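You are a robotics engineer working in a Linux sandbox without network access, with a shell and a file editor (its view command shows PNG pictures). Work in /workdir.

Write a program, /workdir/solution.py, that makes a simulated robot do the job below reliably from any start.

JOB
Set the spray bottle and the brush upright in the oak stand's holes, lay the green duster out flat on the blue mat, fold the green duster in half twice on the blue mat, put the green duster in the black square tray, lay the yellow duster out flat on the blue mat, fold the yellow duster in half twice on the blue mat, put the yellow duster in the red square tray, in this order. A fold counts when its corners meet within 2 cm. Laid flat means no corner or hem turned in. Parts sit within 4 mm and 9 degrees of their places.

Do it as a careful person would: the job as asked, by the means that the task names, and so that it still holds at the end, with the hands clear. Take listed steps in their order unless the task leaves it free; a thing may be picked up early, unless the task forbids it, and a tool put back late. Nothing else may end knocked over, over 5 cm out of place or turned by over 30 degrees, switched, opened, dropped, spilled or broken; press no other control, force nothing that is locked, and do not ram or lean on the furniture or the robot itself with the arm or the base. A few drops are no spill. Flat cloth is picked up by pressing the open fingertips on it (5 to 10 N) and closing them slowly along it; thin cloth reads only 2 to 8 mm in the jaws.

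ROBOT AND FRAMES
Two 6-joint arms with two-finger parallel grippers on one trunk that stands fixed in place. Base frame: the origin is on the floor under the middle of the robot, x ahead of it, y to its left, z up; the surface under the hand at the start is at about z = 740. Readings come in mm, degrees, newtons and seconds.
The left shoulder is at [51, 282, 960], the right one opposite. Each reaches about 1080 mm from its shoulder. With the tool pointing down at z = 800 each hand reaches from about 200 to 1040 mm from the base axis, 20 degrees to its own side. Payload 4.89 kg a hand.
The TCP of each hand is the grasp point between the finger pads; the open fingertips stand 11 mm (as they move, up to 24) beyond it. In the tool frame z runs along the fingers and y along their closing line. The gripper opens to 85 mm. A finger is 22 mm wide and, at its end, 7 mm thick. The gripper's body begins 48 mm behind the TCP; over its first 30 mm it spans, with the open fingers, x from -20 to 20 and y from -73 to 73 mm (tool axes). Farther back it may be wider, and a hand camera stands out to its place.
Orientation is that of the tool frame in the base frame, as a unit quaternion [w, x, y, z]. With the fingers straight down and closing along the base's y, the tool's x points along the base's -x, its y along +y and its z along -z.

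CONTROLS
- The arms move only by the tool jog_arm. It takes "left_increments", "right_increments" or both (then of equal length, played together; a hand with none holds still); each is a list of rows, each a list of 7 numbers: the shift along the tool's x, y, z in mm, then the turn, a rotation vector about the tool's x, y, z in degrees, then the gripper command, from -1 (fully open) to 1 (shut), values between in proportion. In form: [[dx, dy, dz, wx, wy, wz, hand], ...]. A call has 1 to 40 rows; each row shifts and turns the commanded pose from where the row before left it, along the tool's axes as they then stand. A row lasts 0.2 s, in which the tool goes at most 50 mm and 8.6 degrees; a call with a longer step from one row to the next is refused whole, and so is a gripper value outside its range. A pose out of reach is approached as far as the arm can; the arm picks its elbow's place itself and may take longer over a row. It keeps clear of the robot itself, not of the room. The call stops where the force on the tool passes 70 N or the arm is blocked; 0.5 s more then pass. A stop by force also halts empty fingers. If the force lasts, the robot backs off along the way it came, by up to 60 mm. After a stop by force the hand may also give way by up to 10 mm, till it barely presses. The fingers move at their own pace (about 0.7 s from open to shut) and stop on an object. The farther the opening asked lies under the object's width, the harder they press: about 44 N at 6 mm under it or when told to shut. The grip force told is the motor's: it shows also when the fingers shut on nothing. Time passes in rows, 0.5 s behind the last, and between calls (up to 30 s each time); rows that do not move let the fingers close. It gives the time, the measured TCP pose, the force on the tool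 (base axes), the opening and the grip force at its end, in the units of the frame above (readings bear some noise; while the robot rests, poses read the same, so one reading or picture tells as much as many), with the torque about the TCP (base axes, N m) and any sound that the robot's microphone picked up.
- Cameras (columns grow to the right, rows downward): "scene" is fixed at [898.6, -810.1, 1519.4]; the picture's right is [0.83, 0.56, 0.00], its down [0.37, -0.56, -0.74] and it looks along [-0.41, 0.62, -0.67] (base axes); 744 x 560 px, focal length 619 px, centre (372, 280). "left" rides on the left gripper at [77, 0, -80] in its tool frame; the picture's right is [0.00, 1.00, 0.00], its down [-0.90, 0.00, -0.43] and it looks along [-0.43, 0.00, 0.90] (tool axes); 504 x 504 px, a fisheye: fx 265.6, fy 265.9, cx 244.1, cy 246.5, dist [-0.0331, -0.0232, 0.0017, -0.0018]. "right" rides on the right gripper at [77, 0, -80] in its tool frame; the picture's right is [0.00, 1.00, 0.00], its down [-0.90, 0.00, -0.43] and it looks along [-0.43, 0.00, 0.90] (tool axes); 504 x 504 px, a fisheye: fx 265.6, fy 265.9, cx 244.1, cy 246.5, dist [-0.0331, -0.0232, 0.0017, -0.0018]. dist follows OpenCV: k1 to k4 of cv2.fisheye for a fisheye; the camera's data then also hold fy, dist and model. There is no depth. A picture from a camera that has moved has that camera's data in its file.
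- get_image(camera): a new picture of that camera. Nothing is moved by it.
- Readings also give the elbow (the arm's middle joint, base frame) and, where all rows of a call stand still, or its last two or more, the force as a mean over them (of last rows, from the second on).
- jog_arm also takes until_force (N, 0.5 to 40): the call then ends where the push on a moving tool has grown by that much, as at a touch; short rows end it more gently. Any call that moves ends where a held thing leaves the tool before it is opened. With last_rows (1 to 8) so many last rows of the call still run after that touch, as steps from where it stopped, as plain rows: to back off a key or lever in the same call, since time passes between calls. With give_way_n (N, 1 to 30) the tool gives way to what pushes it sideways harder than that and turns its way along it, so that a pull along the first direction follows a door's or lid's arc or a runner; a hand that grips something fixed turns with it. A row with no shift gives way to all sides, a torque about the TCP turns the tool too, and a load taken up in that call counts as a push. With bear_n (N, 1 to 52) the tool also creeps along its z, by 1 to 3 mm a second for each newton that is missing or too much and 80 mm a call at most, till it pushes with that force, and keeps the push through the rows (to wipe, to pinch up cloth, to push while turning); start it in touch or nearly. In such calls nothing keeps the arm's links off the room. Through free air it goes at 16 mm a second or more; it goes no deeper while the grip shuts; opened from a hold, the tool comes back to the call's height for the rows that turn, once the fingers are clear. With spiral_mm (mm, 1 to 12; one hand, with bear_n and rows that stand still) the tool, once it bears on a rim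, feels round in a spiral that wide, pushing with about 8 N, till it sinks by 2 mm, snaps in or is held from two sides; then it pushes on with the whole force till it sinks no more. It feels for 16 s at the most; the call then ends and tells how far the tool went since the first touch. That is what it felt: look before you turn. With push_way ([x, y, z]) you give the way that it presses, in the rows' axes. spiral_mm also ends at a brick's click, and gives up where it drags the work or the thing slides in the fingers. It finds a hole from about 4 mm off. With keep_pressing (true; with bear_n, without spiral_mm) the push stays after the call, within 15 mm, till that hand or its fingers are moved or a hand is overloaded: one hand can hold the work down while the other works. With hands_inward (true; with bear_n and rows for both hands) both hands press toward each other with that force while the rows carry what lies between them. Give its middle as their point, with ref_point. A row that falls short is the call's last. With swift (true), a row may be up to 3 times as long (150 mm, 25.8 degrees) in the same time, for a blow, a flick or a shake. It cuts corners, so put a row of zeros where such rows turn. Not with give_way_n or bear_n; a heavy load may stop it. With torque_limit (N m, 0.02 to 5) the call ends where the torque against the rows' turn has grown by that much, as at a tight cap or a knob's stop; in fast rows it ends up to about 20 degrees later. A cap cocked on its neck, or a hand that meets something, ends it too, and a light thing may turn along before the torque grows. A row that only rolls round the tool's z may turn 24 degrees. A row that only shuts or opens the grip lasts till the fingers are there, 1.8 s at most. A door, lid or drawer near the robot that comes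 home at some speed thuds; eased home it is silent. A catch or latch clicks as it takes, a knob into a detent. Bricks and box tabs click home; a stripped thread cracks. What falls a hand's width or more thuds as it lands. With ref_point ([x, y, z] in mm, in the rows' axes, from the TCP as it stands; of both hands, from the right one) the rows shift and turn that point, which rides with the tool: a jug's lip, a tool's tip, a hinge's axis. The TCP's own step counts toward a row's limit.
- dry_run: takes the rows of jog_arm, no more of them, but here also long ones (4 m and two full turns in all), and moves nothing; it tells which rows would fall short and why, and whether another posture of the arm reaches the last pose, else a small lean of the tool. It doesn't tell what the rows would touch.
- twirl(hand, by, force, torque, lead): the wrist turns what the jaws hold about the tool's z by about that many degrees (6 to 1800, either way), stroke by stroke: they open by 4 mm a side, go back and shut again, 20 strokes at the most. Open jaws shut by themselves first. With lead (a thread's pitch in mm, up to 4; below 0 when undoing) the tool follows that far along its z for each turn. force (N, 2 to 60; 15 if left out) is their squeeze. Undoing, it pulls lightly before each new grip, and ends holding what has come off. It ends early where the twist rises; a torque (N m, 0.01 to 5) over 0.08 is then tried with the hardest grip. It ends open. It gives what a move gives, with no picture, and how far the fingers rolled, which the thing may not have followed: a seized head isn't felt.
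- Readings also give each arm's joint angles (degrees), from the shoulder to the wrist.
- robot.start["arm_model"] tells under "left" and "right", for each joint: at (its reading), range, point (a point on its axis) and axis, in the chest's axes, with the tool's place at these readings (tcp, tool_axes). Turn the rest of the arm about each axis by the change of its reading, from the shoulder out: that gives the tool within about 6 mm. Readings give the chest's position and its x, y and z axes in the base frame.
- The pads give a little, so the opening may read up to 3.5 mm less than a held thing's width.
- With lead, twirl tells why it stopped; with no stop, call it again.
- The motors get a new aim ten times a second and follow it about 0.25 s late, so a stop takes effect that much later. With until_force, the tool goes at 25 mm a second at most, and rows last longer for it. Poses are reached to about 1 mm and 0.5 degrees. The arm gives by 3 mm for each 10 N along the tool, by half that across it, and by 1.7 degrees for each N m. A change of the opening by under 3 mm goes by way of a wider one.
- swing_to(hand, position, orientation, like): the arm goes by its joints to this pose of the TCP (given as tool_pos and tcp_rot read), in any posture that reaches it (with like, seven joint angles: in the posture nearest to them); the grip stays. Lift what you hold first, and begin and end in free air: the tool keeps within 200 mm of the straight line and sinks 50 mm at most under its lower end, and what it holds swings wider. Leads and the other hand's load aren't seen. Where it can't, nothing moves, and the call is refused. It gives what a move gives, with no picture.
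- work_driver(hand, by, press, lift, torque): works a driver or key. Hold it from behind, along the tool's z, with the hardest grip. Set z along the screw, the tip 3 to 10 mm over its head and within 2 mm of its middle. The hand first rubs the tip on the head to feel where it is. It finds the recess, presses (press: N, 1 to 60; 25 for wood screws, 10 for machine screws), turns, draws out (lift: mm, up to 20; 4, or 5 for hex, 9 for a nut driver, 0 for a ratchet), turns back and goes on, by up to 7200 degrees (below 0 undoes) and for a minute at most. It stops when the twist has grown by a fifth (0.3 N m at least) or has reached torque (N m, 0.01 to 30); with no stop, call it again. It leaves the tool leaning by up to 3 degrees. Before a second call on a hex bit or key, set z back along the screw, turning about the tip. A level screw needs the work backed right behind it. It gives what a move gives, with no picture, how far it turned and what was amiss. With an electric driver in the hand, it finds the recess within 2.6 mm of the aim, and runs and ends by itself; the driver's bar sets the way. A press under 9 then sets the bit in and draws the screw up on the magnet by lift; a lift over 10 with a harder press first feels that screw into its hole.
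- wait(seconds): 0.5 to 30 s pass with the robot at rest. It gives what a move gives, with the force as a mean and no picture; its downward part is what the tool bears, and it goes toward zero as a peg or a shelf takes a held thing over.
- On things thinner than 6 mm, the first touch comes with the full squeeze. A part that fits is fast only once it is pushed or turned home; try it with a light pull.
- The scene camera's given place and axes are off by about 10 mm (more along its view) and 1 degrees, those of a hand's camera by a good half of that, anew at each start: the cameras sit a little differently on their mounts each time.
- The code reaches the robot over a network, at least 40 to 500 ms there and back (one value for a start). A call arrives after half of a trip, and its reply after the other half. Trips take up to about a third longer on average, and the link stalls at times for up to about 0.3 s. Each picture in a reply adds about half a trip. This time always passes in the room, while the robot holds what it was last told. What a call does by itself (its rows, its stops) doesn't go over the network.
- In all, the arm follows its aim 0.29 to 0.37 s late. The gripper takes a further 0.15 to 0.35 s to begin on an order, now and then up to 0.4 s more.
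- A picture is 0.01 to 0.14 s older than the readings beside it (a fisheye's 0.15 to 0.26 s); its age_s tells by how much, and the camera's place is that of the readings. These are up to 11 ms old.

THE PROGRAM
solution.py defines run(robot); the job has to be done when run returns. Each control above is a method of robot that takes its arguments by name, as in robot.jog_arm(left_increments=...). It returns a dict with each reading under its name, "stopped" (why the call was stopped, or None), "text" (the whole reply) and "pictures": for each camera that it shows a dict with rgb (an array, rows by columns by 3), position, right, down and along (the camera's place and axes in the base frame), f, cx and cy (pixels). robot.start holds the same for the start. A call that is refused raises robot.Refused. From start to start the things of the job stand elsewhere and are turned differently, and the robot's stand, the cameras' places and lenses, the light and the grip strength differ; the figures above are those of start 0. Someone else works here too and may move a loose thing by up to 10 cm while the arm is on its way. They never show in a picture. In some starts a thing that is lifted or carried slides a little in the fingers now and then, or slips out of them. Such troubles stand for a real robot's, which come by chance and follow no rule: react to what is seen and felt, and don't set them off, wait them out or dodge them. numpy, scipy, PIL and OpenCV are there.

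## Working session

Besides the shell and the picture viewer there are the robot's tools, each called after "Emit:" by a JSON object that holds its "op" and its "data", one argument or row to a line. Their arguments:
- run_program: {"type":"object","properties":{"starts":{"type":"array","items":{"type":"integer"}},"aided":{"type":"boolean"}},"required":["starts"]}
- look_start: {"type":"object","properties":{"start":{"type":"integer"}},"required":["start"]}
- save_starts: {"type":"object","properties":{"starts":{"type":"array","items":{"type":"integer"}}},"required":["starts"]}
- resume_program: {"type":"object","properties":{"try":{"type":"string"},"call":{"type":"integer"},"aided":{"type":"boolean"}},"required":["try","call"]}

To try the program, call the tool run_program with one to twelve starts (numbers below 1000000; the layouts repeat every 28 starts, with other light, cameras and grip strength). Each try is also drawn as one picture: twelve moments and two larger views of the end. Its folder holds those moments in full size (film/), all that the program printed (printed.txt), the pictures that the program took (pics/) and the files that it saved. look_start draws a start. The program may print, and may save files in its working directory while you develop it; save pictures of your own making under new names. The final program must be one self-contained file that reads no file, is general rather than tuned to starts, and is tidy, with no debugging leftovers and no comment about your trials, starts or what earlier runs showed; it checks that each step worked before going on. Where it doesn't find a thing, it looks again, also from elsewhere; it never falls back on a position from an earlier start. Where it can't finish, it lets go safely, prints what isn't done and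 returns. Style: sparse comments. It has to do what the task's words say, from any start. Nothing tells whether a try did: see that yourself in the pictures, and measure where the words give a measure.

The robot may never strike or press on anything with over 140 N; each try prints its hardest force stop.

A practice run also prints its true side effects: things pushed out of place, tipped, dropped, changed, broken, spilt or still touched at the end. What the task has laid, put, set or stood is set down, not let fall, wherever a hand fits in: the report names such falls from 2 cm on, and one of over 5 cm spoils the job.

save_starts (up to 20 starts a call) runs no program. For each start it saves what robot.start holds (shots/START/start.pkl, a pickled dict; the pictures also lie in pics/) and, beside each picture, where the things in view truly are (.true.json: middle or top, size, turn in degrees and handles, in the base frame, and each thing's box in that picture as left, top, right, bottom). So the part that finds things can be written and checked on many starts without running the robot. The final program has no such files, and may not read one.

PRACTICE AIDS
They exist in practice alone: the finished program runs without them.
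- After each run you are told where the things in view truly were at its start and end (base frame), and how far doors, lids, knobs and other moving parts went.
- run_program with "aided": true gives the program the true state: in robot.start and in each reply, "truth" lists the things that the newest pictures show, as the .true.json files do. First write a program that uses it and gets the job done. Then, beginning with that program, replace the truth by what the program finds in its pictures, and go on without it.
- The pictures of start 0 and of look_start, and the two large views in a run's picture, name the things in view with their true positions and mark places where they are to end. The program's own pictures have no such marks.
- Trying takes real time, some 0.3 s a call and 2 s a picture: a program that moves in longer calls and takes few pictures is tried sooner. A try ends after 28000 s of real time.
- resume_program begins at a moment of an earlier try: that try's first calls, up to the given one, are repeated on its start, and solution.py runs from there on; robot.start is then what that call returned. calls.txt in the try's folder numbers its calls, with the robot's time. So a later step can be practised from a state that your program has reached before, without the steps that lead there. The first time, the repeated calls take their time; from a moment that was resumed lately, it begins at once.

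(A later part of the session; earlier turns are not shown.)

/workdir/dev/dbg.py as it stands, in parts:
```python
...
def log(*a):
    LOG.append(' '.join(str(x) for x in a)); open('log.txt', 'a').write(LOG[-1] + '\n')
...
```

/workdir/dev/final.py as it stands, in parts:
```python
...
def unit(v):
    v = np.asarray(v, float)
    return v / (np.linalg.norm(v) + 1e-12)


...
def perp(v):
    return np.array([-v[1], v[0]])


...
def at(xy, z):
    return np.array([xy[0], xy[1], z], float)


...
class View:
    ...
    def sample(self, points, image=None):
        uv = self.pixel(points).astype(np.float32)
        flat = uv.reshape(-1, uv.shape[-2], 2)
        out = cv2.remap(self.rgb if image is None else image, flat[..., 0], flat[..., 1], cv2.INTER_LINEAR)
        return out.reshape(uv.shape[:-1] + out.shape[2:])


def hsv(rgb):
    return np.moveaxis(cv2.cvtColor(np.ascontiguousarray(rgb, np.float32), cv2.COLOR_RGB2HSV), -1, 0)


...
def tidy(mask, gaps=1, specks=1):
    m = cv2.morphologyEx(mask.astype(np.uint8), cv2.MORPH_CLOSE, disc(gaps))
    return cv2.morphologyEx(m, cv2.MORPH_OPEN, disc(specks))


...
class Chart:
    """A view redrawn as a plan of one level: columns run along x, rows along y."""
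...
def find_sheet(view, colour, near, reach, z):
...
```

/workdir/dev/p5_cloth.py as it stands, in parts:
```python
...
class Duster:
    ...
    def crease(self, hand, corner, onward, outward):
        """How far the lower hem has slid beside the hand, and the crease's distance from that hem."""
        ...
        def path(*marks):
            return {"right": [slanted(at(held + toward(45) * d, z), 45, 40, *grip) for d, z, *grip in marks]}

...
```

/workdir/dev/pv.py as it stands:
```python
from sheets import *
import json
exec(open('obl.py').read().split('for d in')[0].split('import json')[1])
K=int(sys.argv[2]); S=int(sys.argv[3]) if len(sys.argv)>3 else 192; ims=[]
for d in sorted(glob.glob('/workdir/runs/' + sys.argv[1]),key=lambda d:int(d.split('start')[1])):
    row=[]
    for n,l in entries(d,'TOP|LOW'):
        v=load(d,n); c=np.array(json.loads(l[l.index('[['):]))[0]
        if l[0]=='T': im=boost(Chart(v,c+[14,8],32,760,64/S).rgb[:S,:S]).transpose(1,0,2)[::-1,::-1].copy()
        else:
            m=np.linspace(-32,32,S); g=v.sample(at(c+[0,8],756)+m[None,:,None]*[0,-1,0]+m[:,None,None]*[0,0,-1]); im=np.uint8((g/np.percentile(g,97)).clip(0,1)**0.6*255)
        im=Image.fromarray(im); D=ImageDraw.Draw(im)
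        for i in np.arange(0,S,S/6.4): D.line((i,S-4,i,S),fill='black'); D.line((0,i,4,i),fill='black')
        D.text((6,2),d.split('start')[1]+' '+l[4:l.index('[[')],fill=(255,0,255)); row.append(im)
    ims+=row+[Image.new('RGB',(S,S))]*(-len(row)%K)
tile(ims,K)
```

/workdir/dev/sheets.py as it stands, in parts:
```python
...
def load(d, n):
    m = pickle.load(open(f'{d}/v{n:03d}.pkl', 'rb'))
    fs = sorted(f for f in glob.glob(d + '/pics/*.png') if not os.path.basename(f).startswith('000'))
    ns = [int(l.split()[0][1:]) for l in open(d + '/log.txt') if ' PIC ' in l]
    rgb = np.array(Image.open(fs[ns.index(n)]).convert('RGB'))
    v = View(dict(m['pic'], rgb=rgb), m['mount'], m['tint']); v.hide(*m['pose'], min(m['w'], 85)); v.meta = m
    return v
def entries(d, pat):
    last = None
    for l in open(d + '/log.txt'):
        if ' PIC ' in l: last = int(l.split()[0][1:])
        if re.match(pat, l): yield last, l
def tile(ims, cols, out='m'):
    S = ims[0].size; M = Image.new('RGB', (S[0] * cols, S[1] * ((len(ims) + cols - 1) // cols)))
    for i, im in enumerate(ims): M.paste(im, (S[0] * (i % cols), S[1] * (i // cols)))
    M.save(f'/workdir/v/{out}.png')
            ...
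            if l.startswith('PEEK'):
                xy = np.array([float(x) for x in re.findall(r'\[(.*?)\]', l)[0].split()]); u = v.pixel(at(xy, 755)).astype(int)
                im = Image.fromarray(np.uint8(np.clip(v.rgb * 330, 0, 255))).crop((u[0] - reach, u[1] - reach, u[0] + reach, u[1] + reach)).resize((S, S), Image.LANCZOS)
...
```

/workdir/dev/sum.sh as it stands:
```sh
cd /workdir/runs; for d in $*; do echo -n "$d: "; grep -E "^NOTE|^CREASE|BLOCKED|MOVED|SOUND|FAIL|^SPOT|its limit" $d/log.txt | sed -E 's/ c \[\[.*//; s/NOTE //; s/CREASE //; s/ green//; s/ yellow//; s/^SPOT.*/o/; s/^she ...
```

Emit:
{"op": "run_program", "data": {
  "starts": [1,2,3,6,12,13,22,24]
}}

```text
start 1: the program ran to its end; ended at 776 s after 342 calls; force stops 0; side effects: none; picture: runs/060_start1/film.png
truly, at the start (base frame, mm): oak stand middle [843.0, -395.0, 756.0], turned -157.0 degrees; spray bottle middle [712.0, -357.0, 790.0], turned 68.0 degrees; dusting brush middle [867.0, -310.0, 780.0], turned -89.0 degrees; green duster middle [713.0, 480.0, 751.0]; blue mat top [835.0, 95.0, 742.0], turned -90.0 degrees; duster tray black top [724.0, -200.0, 744.0], turned -100.0 degrees; yellow duster middle [1002.0, 448.0, 753.0]; duster tray red top [944.0, -188.0, 744.0], turned -87.0 degrees; square tray middle [724.0, -200.0, 750.0], turned -100.0 degrees; square tray middle [944.0, -188.0, 750.0], turned -87.0 degrees
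truly, at the end (base frame, mm): oak stand middle [843.0, -395.0, 756.0], turned -157.0 degrees; spray bottle middle [712.0, -357.0, 790.0], turned 68.0 degrees; dusting brush middle [867.0, -310.0, 780.0], turned -89.0 degrees; green duster middle [720.0, -188.0, 757.0]; blue mat top [835.0, 95.0, 742.0], turned -90.0 degrees; duster tray black top [724.0, -200.0, 744.0], turned -100.0 degrees; yellow duster middle [942.0, -187.0, 758.0]; duster tray red top [943.0, -188.0, 744.0], turned -87.0 degrees; square tray middle [943.0, -188.0, 750.0], turned -87.0 degrees; square tray middle [724.0, -200.0, 750.0], turned -100.0 degrees

start 2: the program ran to its end; ended at 523 s after 263 calls; force stops 0; side effects: none; picture: runs/060_start2/film.png
truly, at the start (base frame, mm): oak stand middle [738.0, -509.0, 756.0], turned -30.0 degrees; spray bottle middle [567.0, -556.0, 790.0], turned 78.0 degrees; dusting brush middle [579.0, -487.0, 780.0], turned 69.0 degrees; green duster middle [570.0, 314.0, 751.0]; blue mat top [685.0, -5.0, 742.0], turned -90.0 degrees; duster tray black top [553.0, -294.0, 744.0], turned -85.0 degrees; yellow duster middle [833.0, 340.0, 753.0]; duster tray red top [792.0, -311.0, 744.0], turned -116.0 degrees
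truly, at the end (base frame, mm): oak stand middle [738.0, -509.0, 756.0], turned -30.0 degrees; spray bottle middle [567.0, -556.0, 790.0], turned 78.0 degrees; dusting brush middle [579.0, -487.0, 780.0], turned 69.0 degrees; green duster middle [551.0, -289.0, 756.0]; duster tray black top [553.0, -294.0, 744.0], turned -85.0 degrees; yellow duster middle [789.0, -308.0, 757.0]; duster tray red top [792.0, -311.0, 744.0], turned -116.0 degrees; square tray middle [792.0, -311.0, 750.0], turned -116.0 degrees; square tray middle [553.0, -294.0, 750.0], turned -85.0 degrees

start 3: the program ran to its end; ended at 551 s after 258 calls; force stops 0; side effects: none; picture: runs/060_start3/film.png
truly, at the start (base frame, mm): oak stand middle [765.0, -453.0, 756.0], turned 174.0 degrees; spray bottle middle [628.0, -413.0, 790.0], turned 136.0 degrees; dusting brush middle [762.0, -379.0, 780.0], turned -47.0 degrees; green duster middle [672.0, 395.0, 751.0]; blue mat top [785.0, 45.0, 742.0], turned -90.0 degrees; duster tray black top [679.0, -232.0, 744.0], turned -89.0 degrees; yellow duster middle [955.0, 356.0, 753.0]; duster tray red top [915.0, -266.0, 744.0], turned -104.0 degrees; square tray middle [679.0, -232.0, 750.0], turned -89.0 degrees; square tray middle [915.0, -266.0, 750.0], turned -104.0 degrees
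truly, at the end (base frame, mm): oak stand middle [765.0, -453.0, 756.0], turned 174.0 degrees; spray bottle middle [628.0, -413.0, 790.0], turned 136.0 degrees; dusting brush middle [762.0, -379.0, 780.0], turned -47.0 degrees; green duster middle [680.0, -224.0, 757.0]; blue mat top [785.0, 45.0, 742.0], turned -90.0 degrees; duster tray black top [679.0, -232.0, 744.0], turned -89.0 degrees; yellow duster middle [915.0, -266.0, 757.0]; duster tray red top [915.0, -266.0, 744.0], turned -104.0 degrees; square tray middle [915.0, -266.0, 750.0], turned -104.0 degrees; square tray middle [679.0, -232.0, 750.0], turned -89.0 degrees

start 6: the program ran to its end; ended at 478 s after 241 calls; force stops 0; side effects: none; picture: runs/060_start6/film.png
truly, at the start (base frame, mm): oak stand middle [776.0, -469.0, 756.0], turned 163.0 degrees; spray bottle middle [504.0, -462.0, 790.0], turned 164.0 degrees; dusting brush middle [564.0, -474.0, 780.0], turned -70.0 degrees; green duster middle [582.0, 394.0, 751.0]; blue mat top [685.0, 45.0, 742.0], turned -90.0 degrees; duster tray black top [573.0, -279.0, 744.0], turned -89.0 degrees; yellow duster middle [832.0, 382.0, 753.0]; duster tray red top [779.0, -281.0, 744.0], turned -81.0 degrees; square tray middle [573.0, -279.0, 750.0], turned -89.0 degrees; square tray middle [779.0, -281.0, 750.0], turned -81.0 degrees
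truly, at the end (base frame, mm): oak stand middle [776.0, -469.0, 756.0], turned 163.0 degrees; spray bottle middle [504.0, -462.0, 790.0], turned 164.0 degrees; dusting brush middle [564.0, -474.0, 780.0], turned -70.0 degrees; green duster middle [571.0, -270.0, 756.0]; blue mat top [685.0, 45.0, 742.0], turned -90.0 degrees; duster tray black top [573.0, -279.0, 744.0], turned -89.0 degrees; yellow duster middle [779.0, -281.0, 759.0]; duster tray red top [779.0, -281.0, 744.0], turned -81.0 degrees; square tray middle [779.0, -281.0, 750.0], turned -81.0 degrees; square tray middle [573.0, -279.0, 750.0], turned -89.0 degrees

start 12: the program ran to its end; ended at 563 s after 252 calls; force stops 0; side effects: none; picture: runs/060_start12/film.png
truly, at the start (base frame, mm): oak stand middle [897.0, -408.0, 756.0], turned 159.0 degrees; spray bottle middle [737.0, -453.0, 790.0], turned -26.0 degrees; dusting brush middle [661.0, -470.0, 780.0], turned 59.0 degrees; green duster middle [615.0, 381.0, 751.0]; blue mat top [735.0, 45.0, 742.0], turned -90.0 degrees; duster tray black top [616.0, -261.0, 744.0], turned -87.0 degrees; yellow duster middle [874.0, 402.0, 753.0]; duster tray red top [870.0, -240.0, 744.0], turned -78.0 degrees
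truly, at the end (base frame, mm): oak stand middle [897.0, -408.0, 756.0], turned 159.0 degrees; spray bottle middle [737.0, -453.0, 790.0], turned -26.0 degrees; dusting brush middle [661.0, -470.0, 780.0], turned 59.0 degrees; green duster middle [616.0, -258.0, 756.0]; blue mat top [735.0, 45.0, 742.0], turned -90.0 degrees; duster tray black top [616.0, -261.0, 744.0], turned -87.0 degrees; yellow duster middle [874.0, -236.0, 757.0]; duster tray red top [869.0, -240.0, 744.0], turned -78.0 degrees; square tray middle [869.0, -240.0, 750.0], turned -78.0 degrees; square tray middle [616.0, -261.0, 750.0], turned -87.0 degrees

start 13: the program ran to its end; ended at 572 s after 267 calls; force stops 0; side effects: none; picture: runs/060_start13/film.png
truly, at the start (base frame, mm): oak stand middle [979.0, -520.0, 756.0], turned 66.0 degrees; spray bottle middle [811.0, -515.0, 790.0], turned 94.0 degrees; dusting brush middle [734.0, -461.0, 780.0], turned -69.0 degrees; green duster middle [716.0, 314.0, 751.0]; blue mat top [835.0, -5.0, 742.0], turned -90.0 degrees; duster tray black top [726.0, -300.0, 744.0], turned -95.0 degrees; yellow duster middle [982.0, 350.0, 753.0]; duster tray red top [955.0, -321.0, 744.0], turned -77.0 degrees; square tray middle [726.0, -300.0, 750.0], turned -95.0 degrees
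truly, at the end (base frame, mm): oak stand middle [979.0, -520.0, 756.0], turned 66.0 degrees; spray bottle middle [811.0, -515.0, 790.0], turned 94.0 degrees; dusting brush middle [734.0, -461.0, 780.0], turned -69.0 degrees; green duster middle [724.0, -293.0, 756.0]; blue mat top [835.0, -5.0, 742.0], turned -90.0 degrees; duster tray black top [726.0, -300.0, 744.0], turned -95.0 degrees; yellow duster middle [952.0, -314.0, 757.0]; duster tray red top [955.0, -321.0, 744.0], turned -77.0 degrees; square tray middle [955.0, -321.0, 750.0], turned -77.0 degrees; square tray middle [726.0, -300.0, 750.0], turned -95.0 degrees

start 22: the program ran to its end; ended at 457 s after 226 calls; force stops 0; side effects: none; picture: runs/060_start22/film.png
truly, at the start (base frame, mm): oak stand middle [839.0, -450.0, 756.0], turned -40.0 degrees; spray bottle middle [627.0, -520.0, 790.0], turned 153.0 degrees; dusting brush middle [623.0, -439.0, 780.0], turned 105.0 degrees; green duster middle [674.0, 345.0, 751.0]; blue mat top [785.0, -5.0, 742.0], turned -90.0 degrees; duster tray black top [666.0, -284.0, 744.0], turned -87.0 degrees; yellow duster middle [947.0, 345.0, 753.0]; duster tray red top [878.0, -289.0, 744.0], turned -90.0 degrees; square tray middle [666.0, -284.0, 750.0], turned -87.0 degrees; square tray middle [878.0, -289.0, 750.0], turned -90.0 degrees
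truly, at the end (base frame, mm): oak stand middle [839.0, -450.0, 756.0], turned -40.0 degrees; spray bottle middle [627.0, -520.0, 790.0], turned 153.0 degrees; dusting brush middle [623.0, -439.0, 780.0], turned 105.0 degrees; green duster middle [668.0, -281.0, 756.0]; blue mat top [785.0, -5.0, 742.0], turned -90.0 degrees; duster tray black top [666.0, -284.0, 744.0], turned -87.0 degrees; yellow duster middle [879.0, -287.0, 757.0]; duster tray red top [878.0, -289.0, 744.0], turned -90.0 degrees; square tray middle [878.0, -289.0, 750.0], turned -90.0 degrees; square tray middle [666.0, -284.0, 750.0], turned -87.0 degrees

start 24: the program ran to its end; ended at 607 s after 283 calls; force stops 0; side effects: none; picture: runs/060_start24/film.png
truly, at the start (base frame, mm): oak stand middle [746.0, -419.0, 756.0], turned 80.0 degrees; spray bottle middle [560.0, -448.0, 790.0], turned 5.0 degrees; dusting brush middle [496.0, -349.0, 780.0], turned -26.0 degrees; green duster middle [560.0, 422.0, 751.0]; blue mat top [685.0, 95.0, 742.0], turned -90.0 degrees; duster tray black top [591.0, -188.0, 744.0], turned -92.0 degrees; yellow duster middle [820.0, 428.0, 753.0]; duster tray red top [799.0, -210.0, 744.0], turned -78.0 degrees; square tray middle [591.0, -188.0, 750.0], turned -92.0 degrees; square tray middle [799.0, -210.0, 750.0], turned -78.0 degrees
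truly, at the end (base frame, mm): oak stand middle [746.0, -419.0, 756.0], turned 80.0 degrees; spray bottle middle [560.0, -448.0, 790.0], turned 5.0 degrees; dusting brush middle [496.0, -349.0, 780.0], turned -26.0 degrees; green duster middle [590.0, -181.0, 757.0]; blue mat top [685.0, 95.0, 742.0], turned -90.0 degrees; duster tray black top [591.0, -188.0, 744.0], turned -92.0 degrees; yellow duster middle [798.0, -207.0, 757.0]; duster tray red top [799.0, -210.0, 744.0], turned -78.0 degrees; square tray middle [799.0, -210.0, 750.0], turned -78.0 degrees; square tray middle [591.0, -188.0, 750.0], turned -92.0 degrees
```

```bash
cd /workdir/dev; sh sum.sh '060*'; python3 pv.py '060*' 8 192
```

```text
060_start1: s;s;s;s;s;s;e0.0t0 [-14   4] [ 5.7 -3.1];e1.8t2 [-9  1] [ 1.1 -2.1];fold1;e0.0t0 [-4] [3.8];e1.5t0 [-3] [-1.1];fold2;pushed;stow;s;s;s;s;s;s;e0.0t0 [-8  1] [-1.  -8.1];e-6.1t1 [-8  1] [ 7.1 -5.1];e-5.1t2 [-8  0] [ 6.  -5.1];e-4.8t2 [-8 -1] [ 7.1 -5.1];e-4.2t2 [-8  0] [ 4.1 -5.1];fold1;e0.0t0 [-11] [-1.];fold2;pushed;stow;
060_start12: s;MOVED;s;s;s;e0.0t0 [-9 -1] [ 2.4 -0.8];fold1;e0.0t0 [-1] [4.7];e1.9t0 [0] [-0.];fold2;pushed;stow;s;s;s;e0.0t0 [-5  0] [5. 4.];e6.1t0 [-5  0] [1.  1.8];fold1;e0.0t0 [-3] [1.];fold2;pushed;stow;
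060_start13: s;s;e0.0t0 [-10  -1] [ 4.  -6.1];e-1.4t2 [-5 -2] [ 4.  -1.1];fold1;e0.0t0 [-4] [10.1];e4.0t0 [-4] [1.1];fold2;pushed;stow;s;s;s;s;s;e0.0t0 [-4 -2] [ 7.1 -0.4];e4.5t2 [-2 -3] [ 3.  -0.6];fold1;e0.0t0 [-3] [11.5];e4.6t0 [-3] [8.5];e6.9t0 [-3] [1.2];fold2;pushed;stow;
060_start2: s;s;e0.0t0 [-4 -2] [ 7. -2.];e3.4t2 [-3 -2] [ 0. -4.];fold1;e0.0t0 [-4] [3.6];e1.4t0 [-3] [2.1];fold2;pushed;stow;s;MOVED;s;s;s;s;e0.0t0 [-3 -4] [ 5.2 -0.9];e2.9t1 [-3 -4] [ 2.7 -0. ];fold1;e0.0t0 [-1] [6.4];e2.5t0 [-1] [2.3];fold2;pushed;stow;
060_start22: s;s;e0.0t0 [-9 -2] [ 2. -1.];fold1;e0.0t0 [2] [-2.3];fold2;pushed;stow;s;s;s;e0.0t0 [ 0 -4] [7. 6.];e8.8t0 [ 0 -4] [2. 1.];fold1;e0.0t0 [-5] [5.3];e2.1t0 [-4] [1.3];fold2;pushed;stow;
060_start24: s;MOVED;s;s;s;e0.0t0 [-11  -2] [ 3.  -0.6];fold1;e0.0t0 [-4] [2.6];fold2;pushed;stow;s;MOVED;s;s;s;s;e0.0t0 [-2 -3] [2.9 0.1];fold1;e0.0t0 [-3] [8.7];e3.5t0 [-3] [-0.5];fold2;pushed;stow;
060_start3: s;s;e0.0t0 [-10  -4] [ 0.  -0.9];fold1;e0.0t0 [-4] [0.5];fold2;pushed;stow;s;s;s;s;s;e0.0t0 [ 0 -5] [ 0. -1.];fold1;e0.0t0 [-3] [2.2];fold2;pushed;stow;
060_start6: s;s;e0.0t0 [-9 -2] [1.4 0.1];fold1;e0.0t0 [-3] [5.5];e2.2t0 [-3] [0.2];fold2;pushed;stow;s;MOVED;s;s;s;e0.0t0 [-5 -3] [ 7.3 -2.5];e3.2t2 [-5 -3] [ 0.3 -3.3];fold1;e0.0t0 [3] [2.];fold2;pushed;stow;
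```

View /workdir/v/m.png

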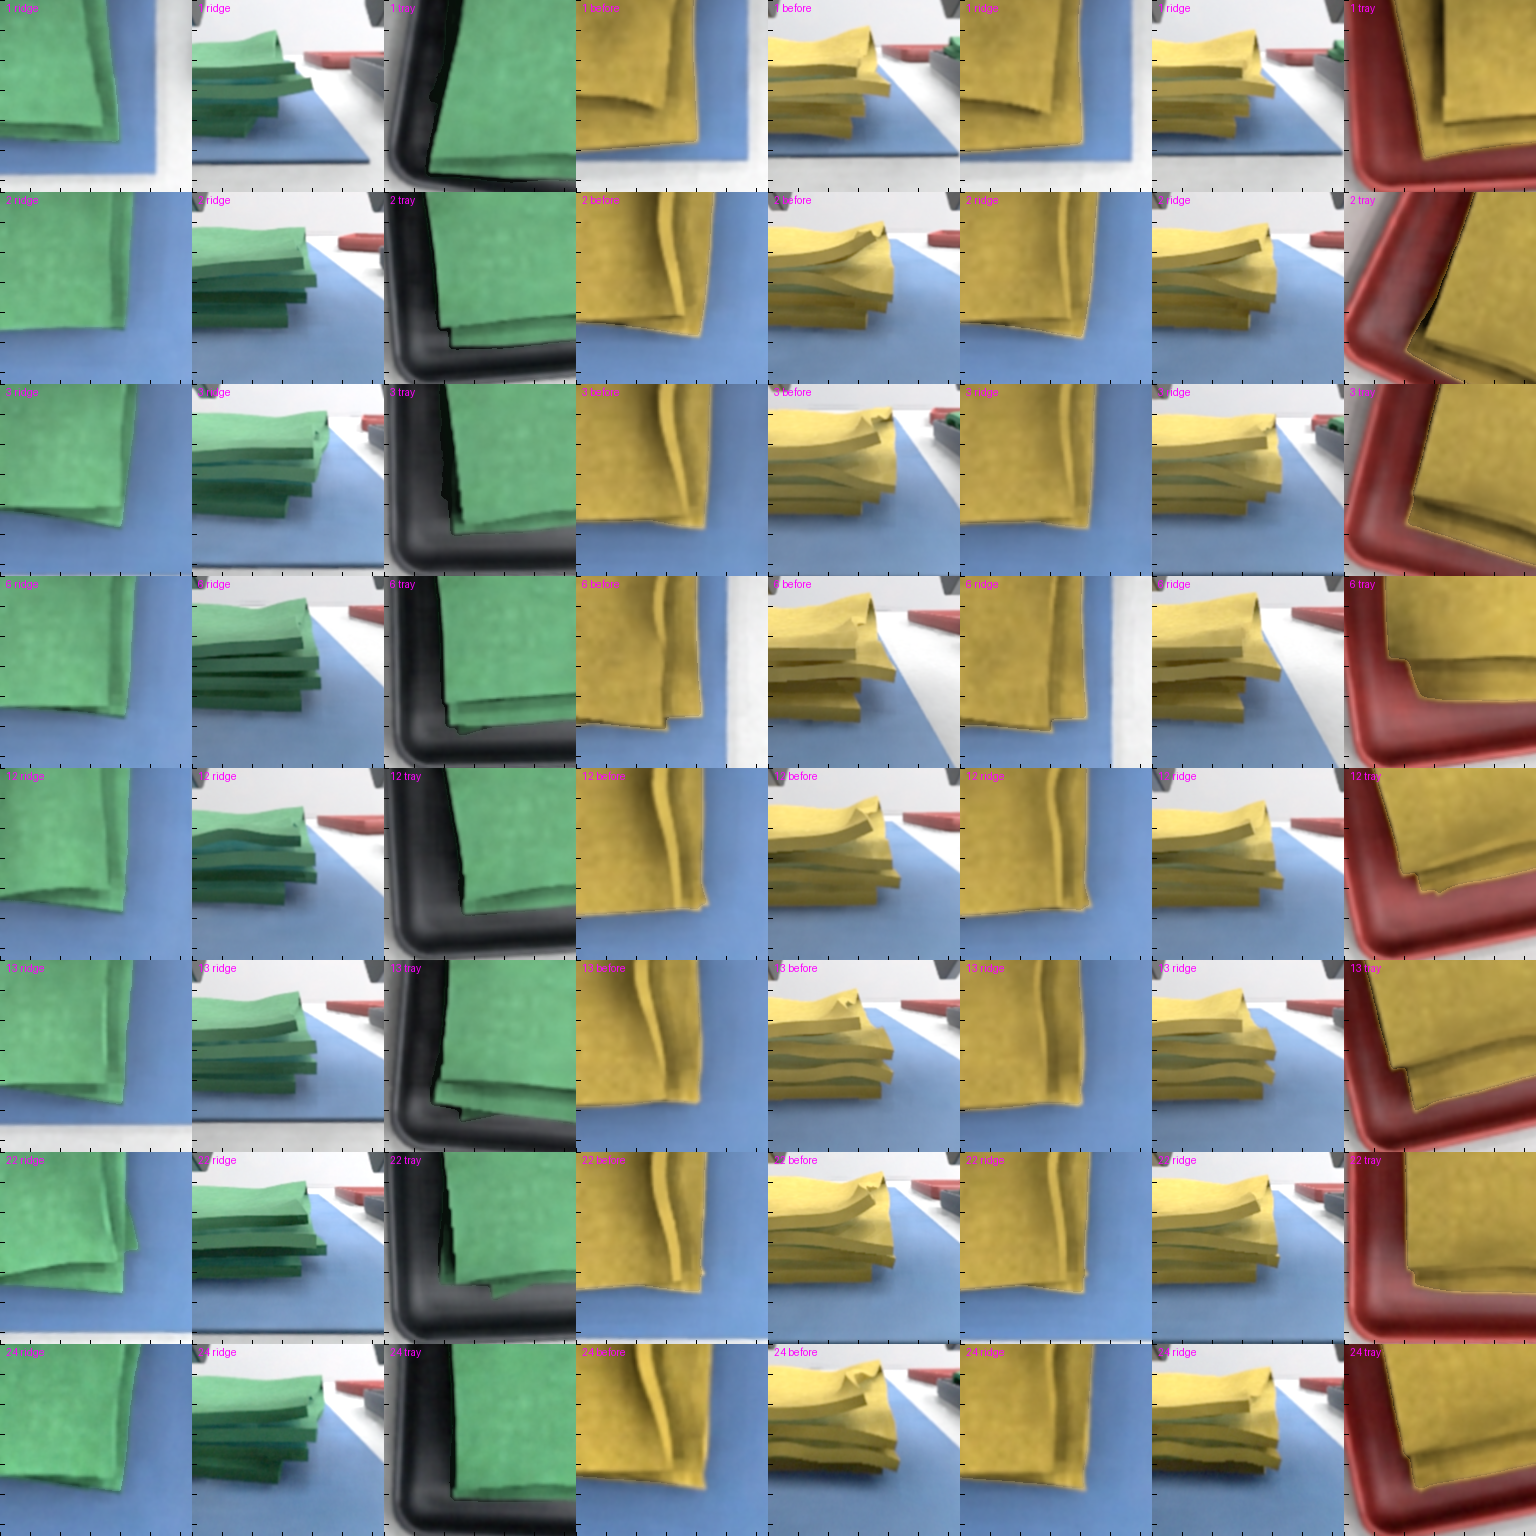

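```bash
cd /workdir/dev; grep -nE "^NOTE|CREASE|PINCH|HEM|carry_over|lay_down" ../runs/060_start1/log.txt | awk -F: '$1>95 && $1<215' | cut -c1-190 | head -60; cat > one.py <<'X'
from sheets import *
exec(open('obl.py').read().split('for d in')[0].split('import json')[1])
S=380; ims=[]
for spec in sys.argv[1:]:
    r,s,col=spec.split(','); d=f'/workdir/runs/{r}_start{s}'; row=[]; cur=None
    for n,l in entries(d,r'NOTE|#\d+ PIC \w+ crease.*fold_second|LOW'):
        if l.startswith('NOTE'):
            cur=l.split()[2][0]; c=np.array(eval(re.search(r' c (\[\[.*?\]\])', l).group(1))); tag=l.split()[1]
            if cur!=col: continue
            if tag=='sheet': row={}; c0=c[0]; continue
            if tag in('pushed','stow'): continue
            im=Chart(load(d,n),c.mean(0),150 if tag=='fold1' else 90,750 if tag=='fold1' else 758,(300 if tag=='fold1' else 180)/S).rgb
        elif cur!=col: continue
        elif l[0]=='#': tag='crease'; im=Chart(load(d,n),c0+[50,60],100,746,200/S).rgb
        else:
            tag='low'; row[tag]=Image.fromarray(np.uint8(load(d,n).rgb.clip(0,1)**0.6*255)).crop((130,130,370,370)).resize((S,S),Image.LANCZOS); continue
        row[tag]=Image.fromarray(np.uint8(im[:S,:S].clip(0,1)**0.7*255).transpose(1,0,2)[::-1,::-1].copy())
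    ims+=list(row.values())
tile(ims,4)
X
python3 one.py 060,1,g 060,1,y 060,22,g 060,6,g
```

```text
97:HEM right -0.9
103:PINCH [4.7, 5.0]
112:NOTE sheet green c [[640, -49], [896, -51], [896, 210], [638, 209]] sides [256.  260.5 258.  257.5] size [263.9 267.5] area 66424 dent 7.3 blunt 18 shear -1 None
115:HEM left 2.0
117:HEM right 3.0
122:PINCH [3.4, 3.1]
123:#101 t=247.5 carry_over:1261<fold_first:1309<finish:1426  | l [678.1, 181.4, 782.0] F[0.3, -0.1, 0.5] w3.1 | r [672.8, -38.6, 782.1] F[-0.3, 0.6, -0.9] w3.1  
124:#102 PIC left crease:1239<carry_over:1262<fold_first:1309<finish:1426
125:#103 PIC right crease:1239<carry_over:1262<fold_first:1309<finish:1426
126:CREASE e0.0t0 [-14   4] [ 5.7 -3.1]
127:#104 t=251.1 carry_over:1272<fold_first:1309<finish:1426  | l [826.0, 188.8, 860.5] F[-0.3, 0.9, -0.5] w3.1 | r [825.1, -32.7, 859.7] F[-0.3, 0.6, 0.1] w3.1  
128:#105 t=254.6 carry_over:1261<fold_first:1309<finish:1426  | l [696.6, 184.2, 784.1] F[0.2, -1.3, -0.5] w3.1 | r [668.2, -35.5, 784.6] F[-0.2, -1.1, 0.2] w3.1  
129:#106 PIC left crease:1239<carry_over:1262<fold_first:1309<finish:1426
130:#107 PIC right crease:1239<carry_over:1262<fold_first:1309<finish:1426
131:CREASE e1.8t2 [-9  1] [ 1.1 -2.1]
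132:#108 t=260.3 lay_down:1292<carry_over:1269<fold_first:1309<finish:1426  | l [653.4, 183.7, 866.4] F[0.3, 0.2, -0.5] w70.4 | r [624.6, -36.2, 867.6] F[1.2, 0.1, 0.3] w70.6  
143:NOTE fold1 green c [[646, -58], [766, -65], [770, 205], [648, 208]] sides [120.2 270.5 121.5 266. ] size [132.2 274.1] area 33656 dent 6.9 blunt 23 shear -4 None
146:HEM left -1.5
154:PINCH [7.8]
155:#126 t=292.9 carry_over:1261<fold_second:1324<finish:1428  | l [693.3, -21.0, 789.8] F[0.3, -0.2, 0.9] w7.4  
156:#127 PIC left crease:1239<carry_over:1262<fold_second:1324<finish:1428
157:CREASE e0.0t0 [-4] [3.8]
158:#128 t=296.1 carry_over:1272<fold_second:1324<finish:1428  | l [696.2, 124.7, 855.5] F[-0.1, 0.0, 0.6] w7.4  
159:#129 t=299.5 carry_over:1261<fold_second:1324<finish:1428  | l [693.2, -15.8, 791.6] F[-0.6, -0.8, 1.1] w7.4  
160:#130 PIC left crease:1239<carry_over:1262<fold_second:1324<finish:1428
161:CREASE e1.5t0 [-3] [-1.1]
162:#131 t=305.4 lay_down:1292<carry_over:1269<fold_second:1324<finish:1428  | l [689.9, -62.2, 869.0] F[0.8, 0.0, 0.0] w70.1  
171:NOTE fold2 green c [[638, -61], [769, -56], [766, 68], [637, 69]] sides [131.1 123.5 129.5 130. ] size [131.1 137.9] area 16698 dent 4.2 blunt 25 shear -0 None
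192:NOTE pushed green c [[568, -62], [698, -56], [690, 69], [564, 65]] sides [129.6 125.3 125.5 127.1] size [130.6 135.6] area 16499 dent 2.8 blunt 24 shear -2 None
195:PINCH [12.2]
203:NOTE stow green c [[647, -245], [772, -262], [796, -134], [656, -116]] sides [126.8 129.6 140.3 129.4] size [144.3 138. ] area 17899 dent 3.0 blunt 26 shear -0 None
213:NOTE sheet yellow c [[906, 343], [1064, 302], [1112, 552], [939, 590]] sides [163.1 254.1 177.2 249.7] size [179.3 299.4] area 46181 dent 3.5 blunt 33 shear -12 None
```

View /workdir/v/m.png

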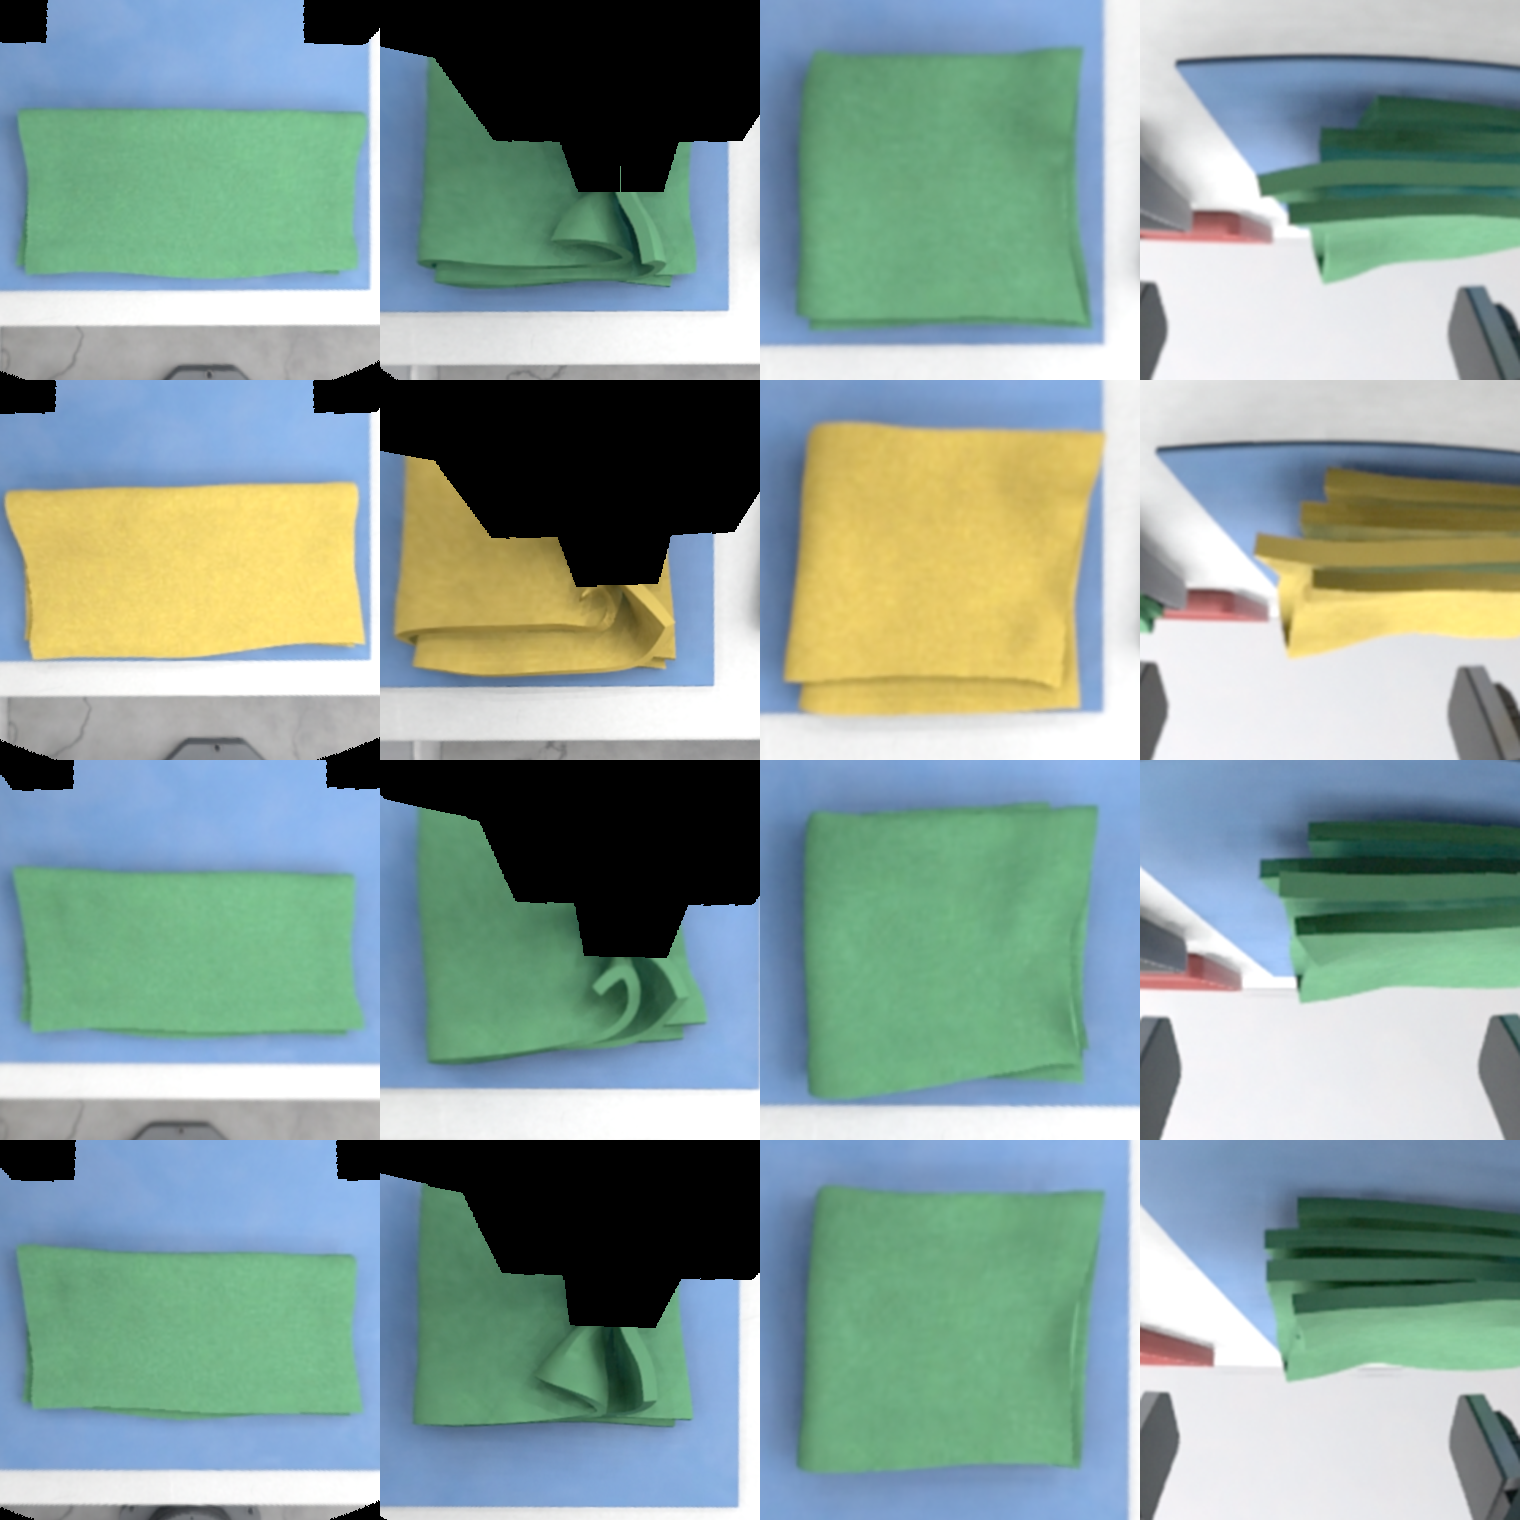

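```bash
cd /workdir/dev; cat > lowm.py <<'X'
from sheets import *
import json
S=160; ims=[]; rows=[]
def extent(s,along,corner,lo,hi,sign):
    d=s.rim-corner; ins=d@perp(along); a=sign*(d@along); m=a[(ins>lo)&(ins<hi)&(abs(a)<30)]
    return (corner@along)*sign+np.percentile(m,85)
for d in sorted(sum([glob.glob('/workdir/runs/'+p) for p in sys.argv[1:]],[])):
    if not os.path.exists(d+'/log.txt'): continue
    rec={}
    for n,l in entries(d,r'NOTE sheet|NOTE fold1|NOTE fold2|CREASE|LOW|PINCH'):
        if l.startswith('NOTE'):
            col=l.split()[2]; R=rec.setdefault(col,{}); tag=l.split()[1]; R[tag]=n; R[tag+'c']=np.array(eval(re.search(r' c (\[\[.*?\]\])', l).group(1))).mean(0)
        elif l[0]=='C': R['cr'+tag]=(n,l)
        elif l[0]=='P': R['p'+tag]=eval(l[6:])
        elif 'pushed' not in l and 'low' not in R: R['low']=(n,np.array(json.loads(l[l.index('[['):]))[0])
    for col,R in rec.items():
        if 'low' not in R: continue
        n,c=R['low']; v=load(d,n)
        if abs(v.pos[2]-781)>12: continue
        m=np.linspace(-32,32,S); g=v.sample(at(c+[0,8],756)+m[None,:,None]*[0,-1,0]+m[:,None,None]*[0,0,-1])
        h,s,val=hsv(g); mk=tidy(((h>90)&(h<178) if col=='green' else (h>30)&(h<70))&(s>0.25),1,1)>0
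        right=np.array([m[np.nonzero(r)[0].max()] if r[30:].any() else -99 for r in mk])
        bot=int(np.median([np.nonzero(mk[:,x])[0].max() for x in range(25,42)]))
        L1=np.median(right[bot-8:bot-3]); L2=np.median(right[bot-22:bot-17]); L3=np.percentile(right[bot-42:bot-27],85)
        im=Image.fromarray(np.uint8((g/np.percentile(g,97)).clip(0,1)**0.6*255)); D=ImageDraw.Draw(im)
        for L,y in((L1,bot-5),(L2,bot-20),(L3,bot-34)): x=(L+32)*S/64; D.ellipse((x-1,y-1,x+1,y+1),fill='red')
        D.text((4,2),f'{len(rows)}: '+d.split('/')[-1].replace('_start',' '),fill=(255,0,255)); ims.append(im)
        s0=find_sheet(load(d,R['sheet']),col,R['sheetc'],420,745); s1=find_sheet(load(d,R['fold1']),col,R['fold1c'],420,750); s2=find_sheet(load(d,R['fold2']),col,R['fold2c'],420,758)
        k=s1.corners; along=unit(k[1]-k[2]); ext=extent(s1,along,k[0],2,22,1)+extent(s1,along,k[3],2,22,-1)
        mid=(extent(s1,along,k[0],2,22,1)-extent(s1,along,k[3],2,22,-1))/2-s1.centre@along
        nn,l=R['crfold1']; sl,miss=[float(x) for x in re.findall(r'\[(.*?)\]',l)]; e=float(re.search(r'e(\S+)t',l[6:]).group(1)); vv=load(d,nn)
        lean_=np.degrees(np.arccos(-vv.meta['pose'][1][2,2]))
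        rows.append([int(d.split('/')[-1][:3]),int(d.split('start')[1]),col=='yellow',L2-L1,L3-L1,L3-L2,ext,mid,s0.sides[1],s0.sides[3],s1.shear,s1.sides[3],miss,sl,e,lean_,R['pfold1'][0],s2.shear,s0.shear])
np.save('low.npy',np.array(rows,float)); tile(ims,12)
X
python3 lowm.py '053*' '054*' '055*' '056*' '058*' '059*' '060*'
```

```text
/workdir/dev/lowm.py:32: RuntimeWarning: invalid value encountered in arccos
  lean_=np.degrees(np.arccos(-vv.meta['pose'][1][2,2]))
```

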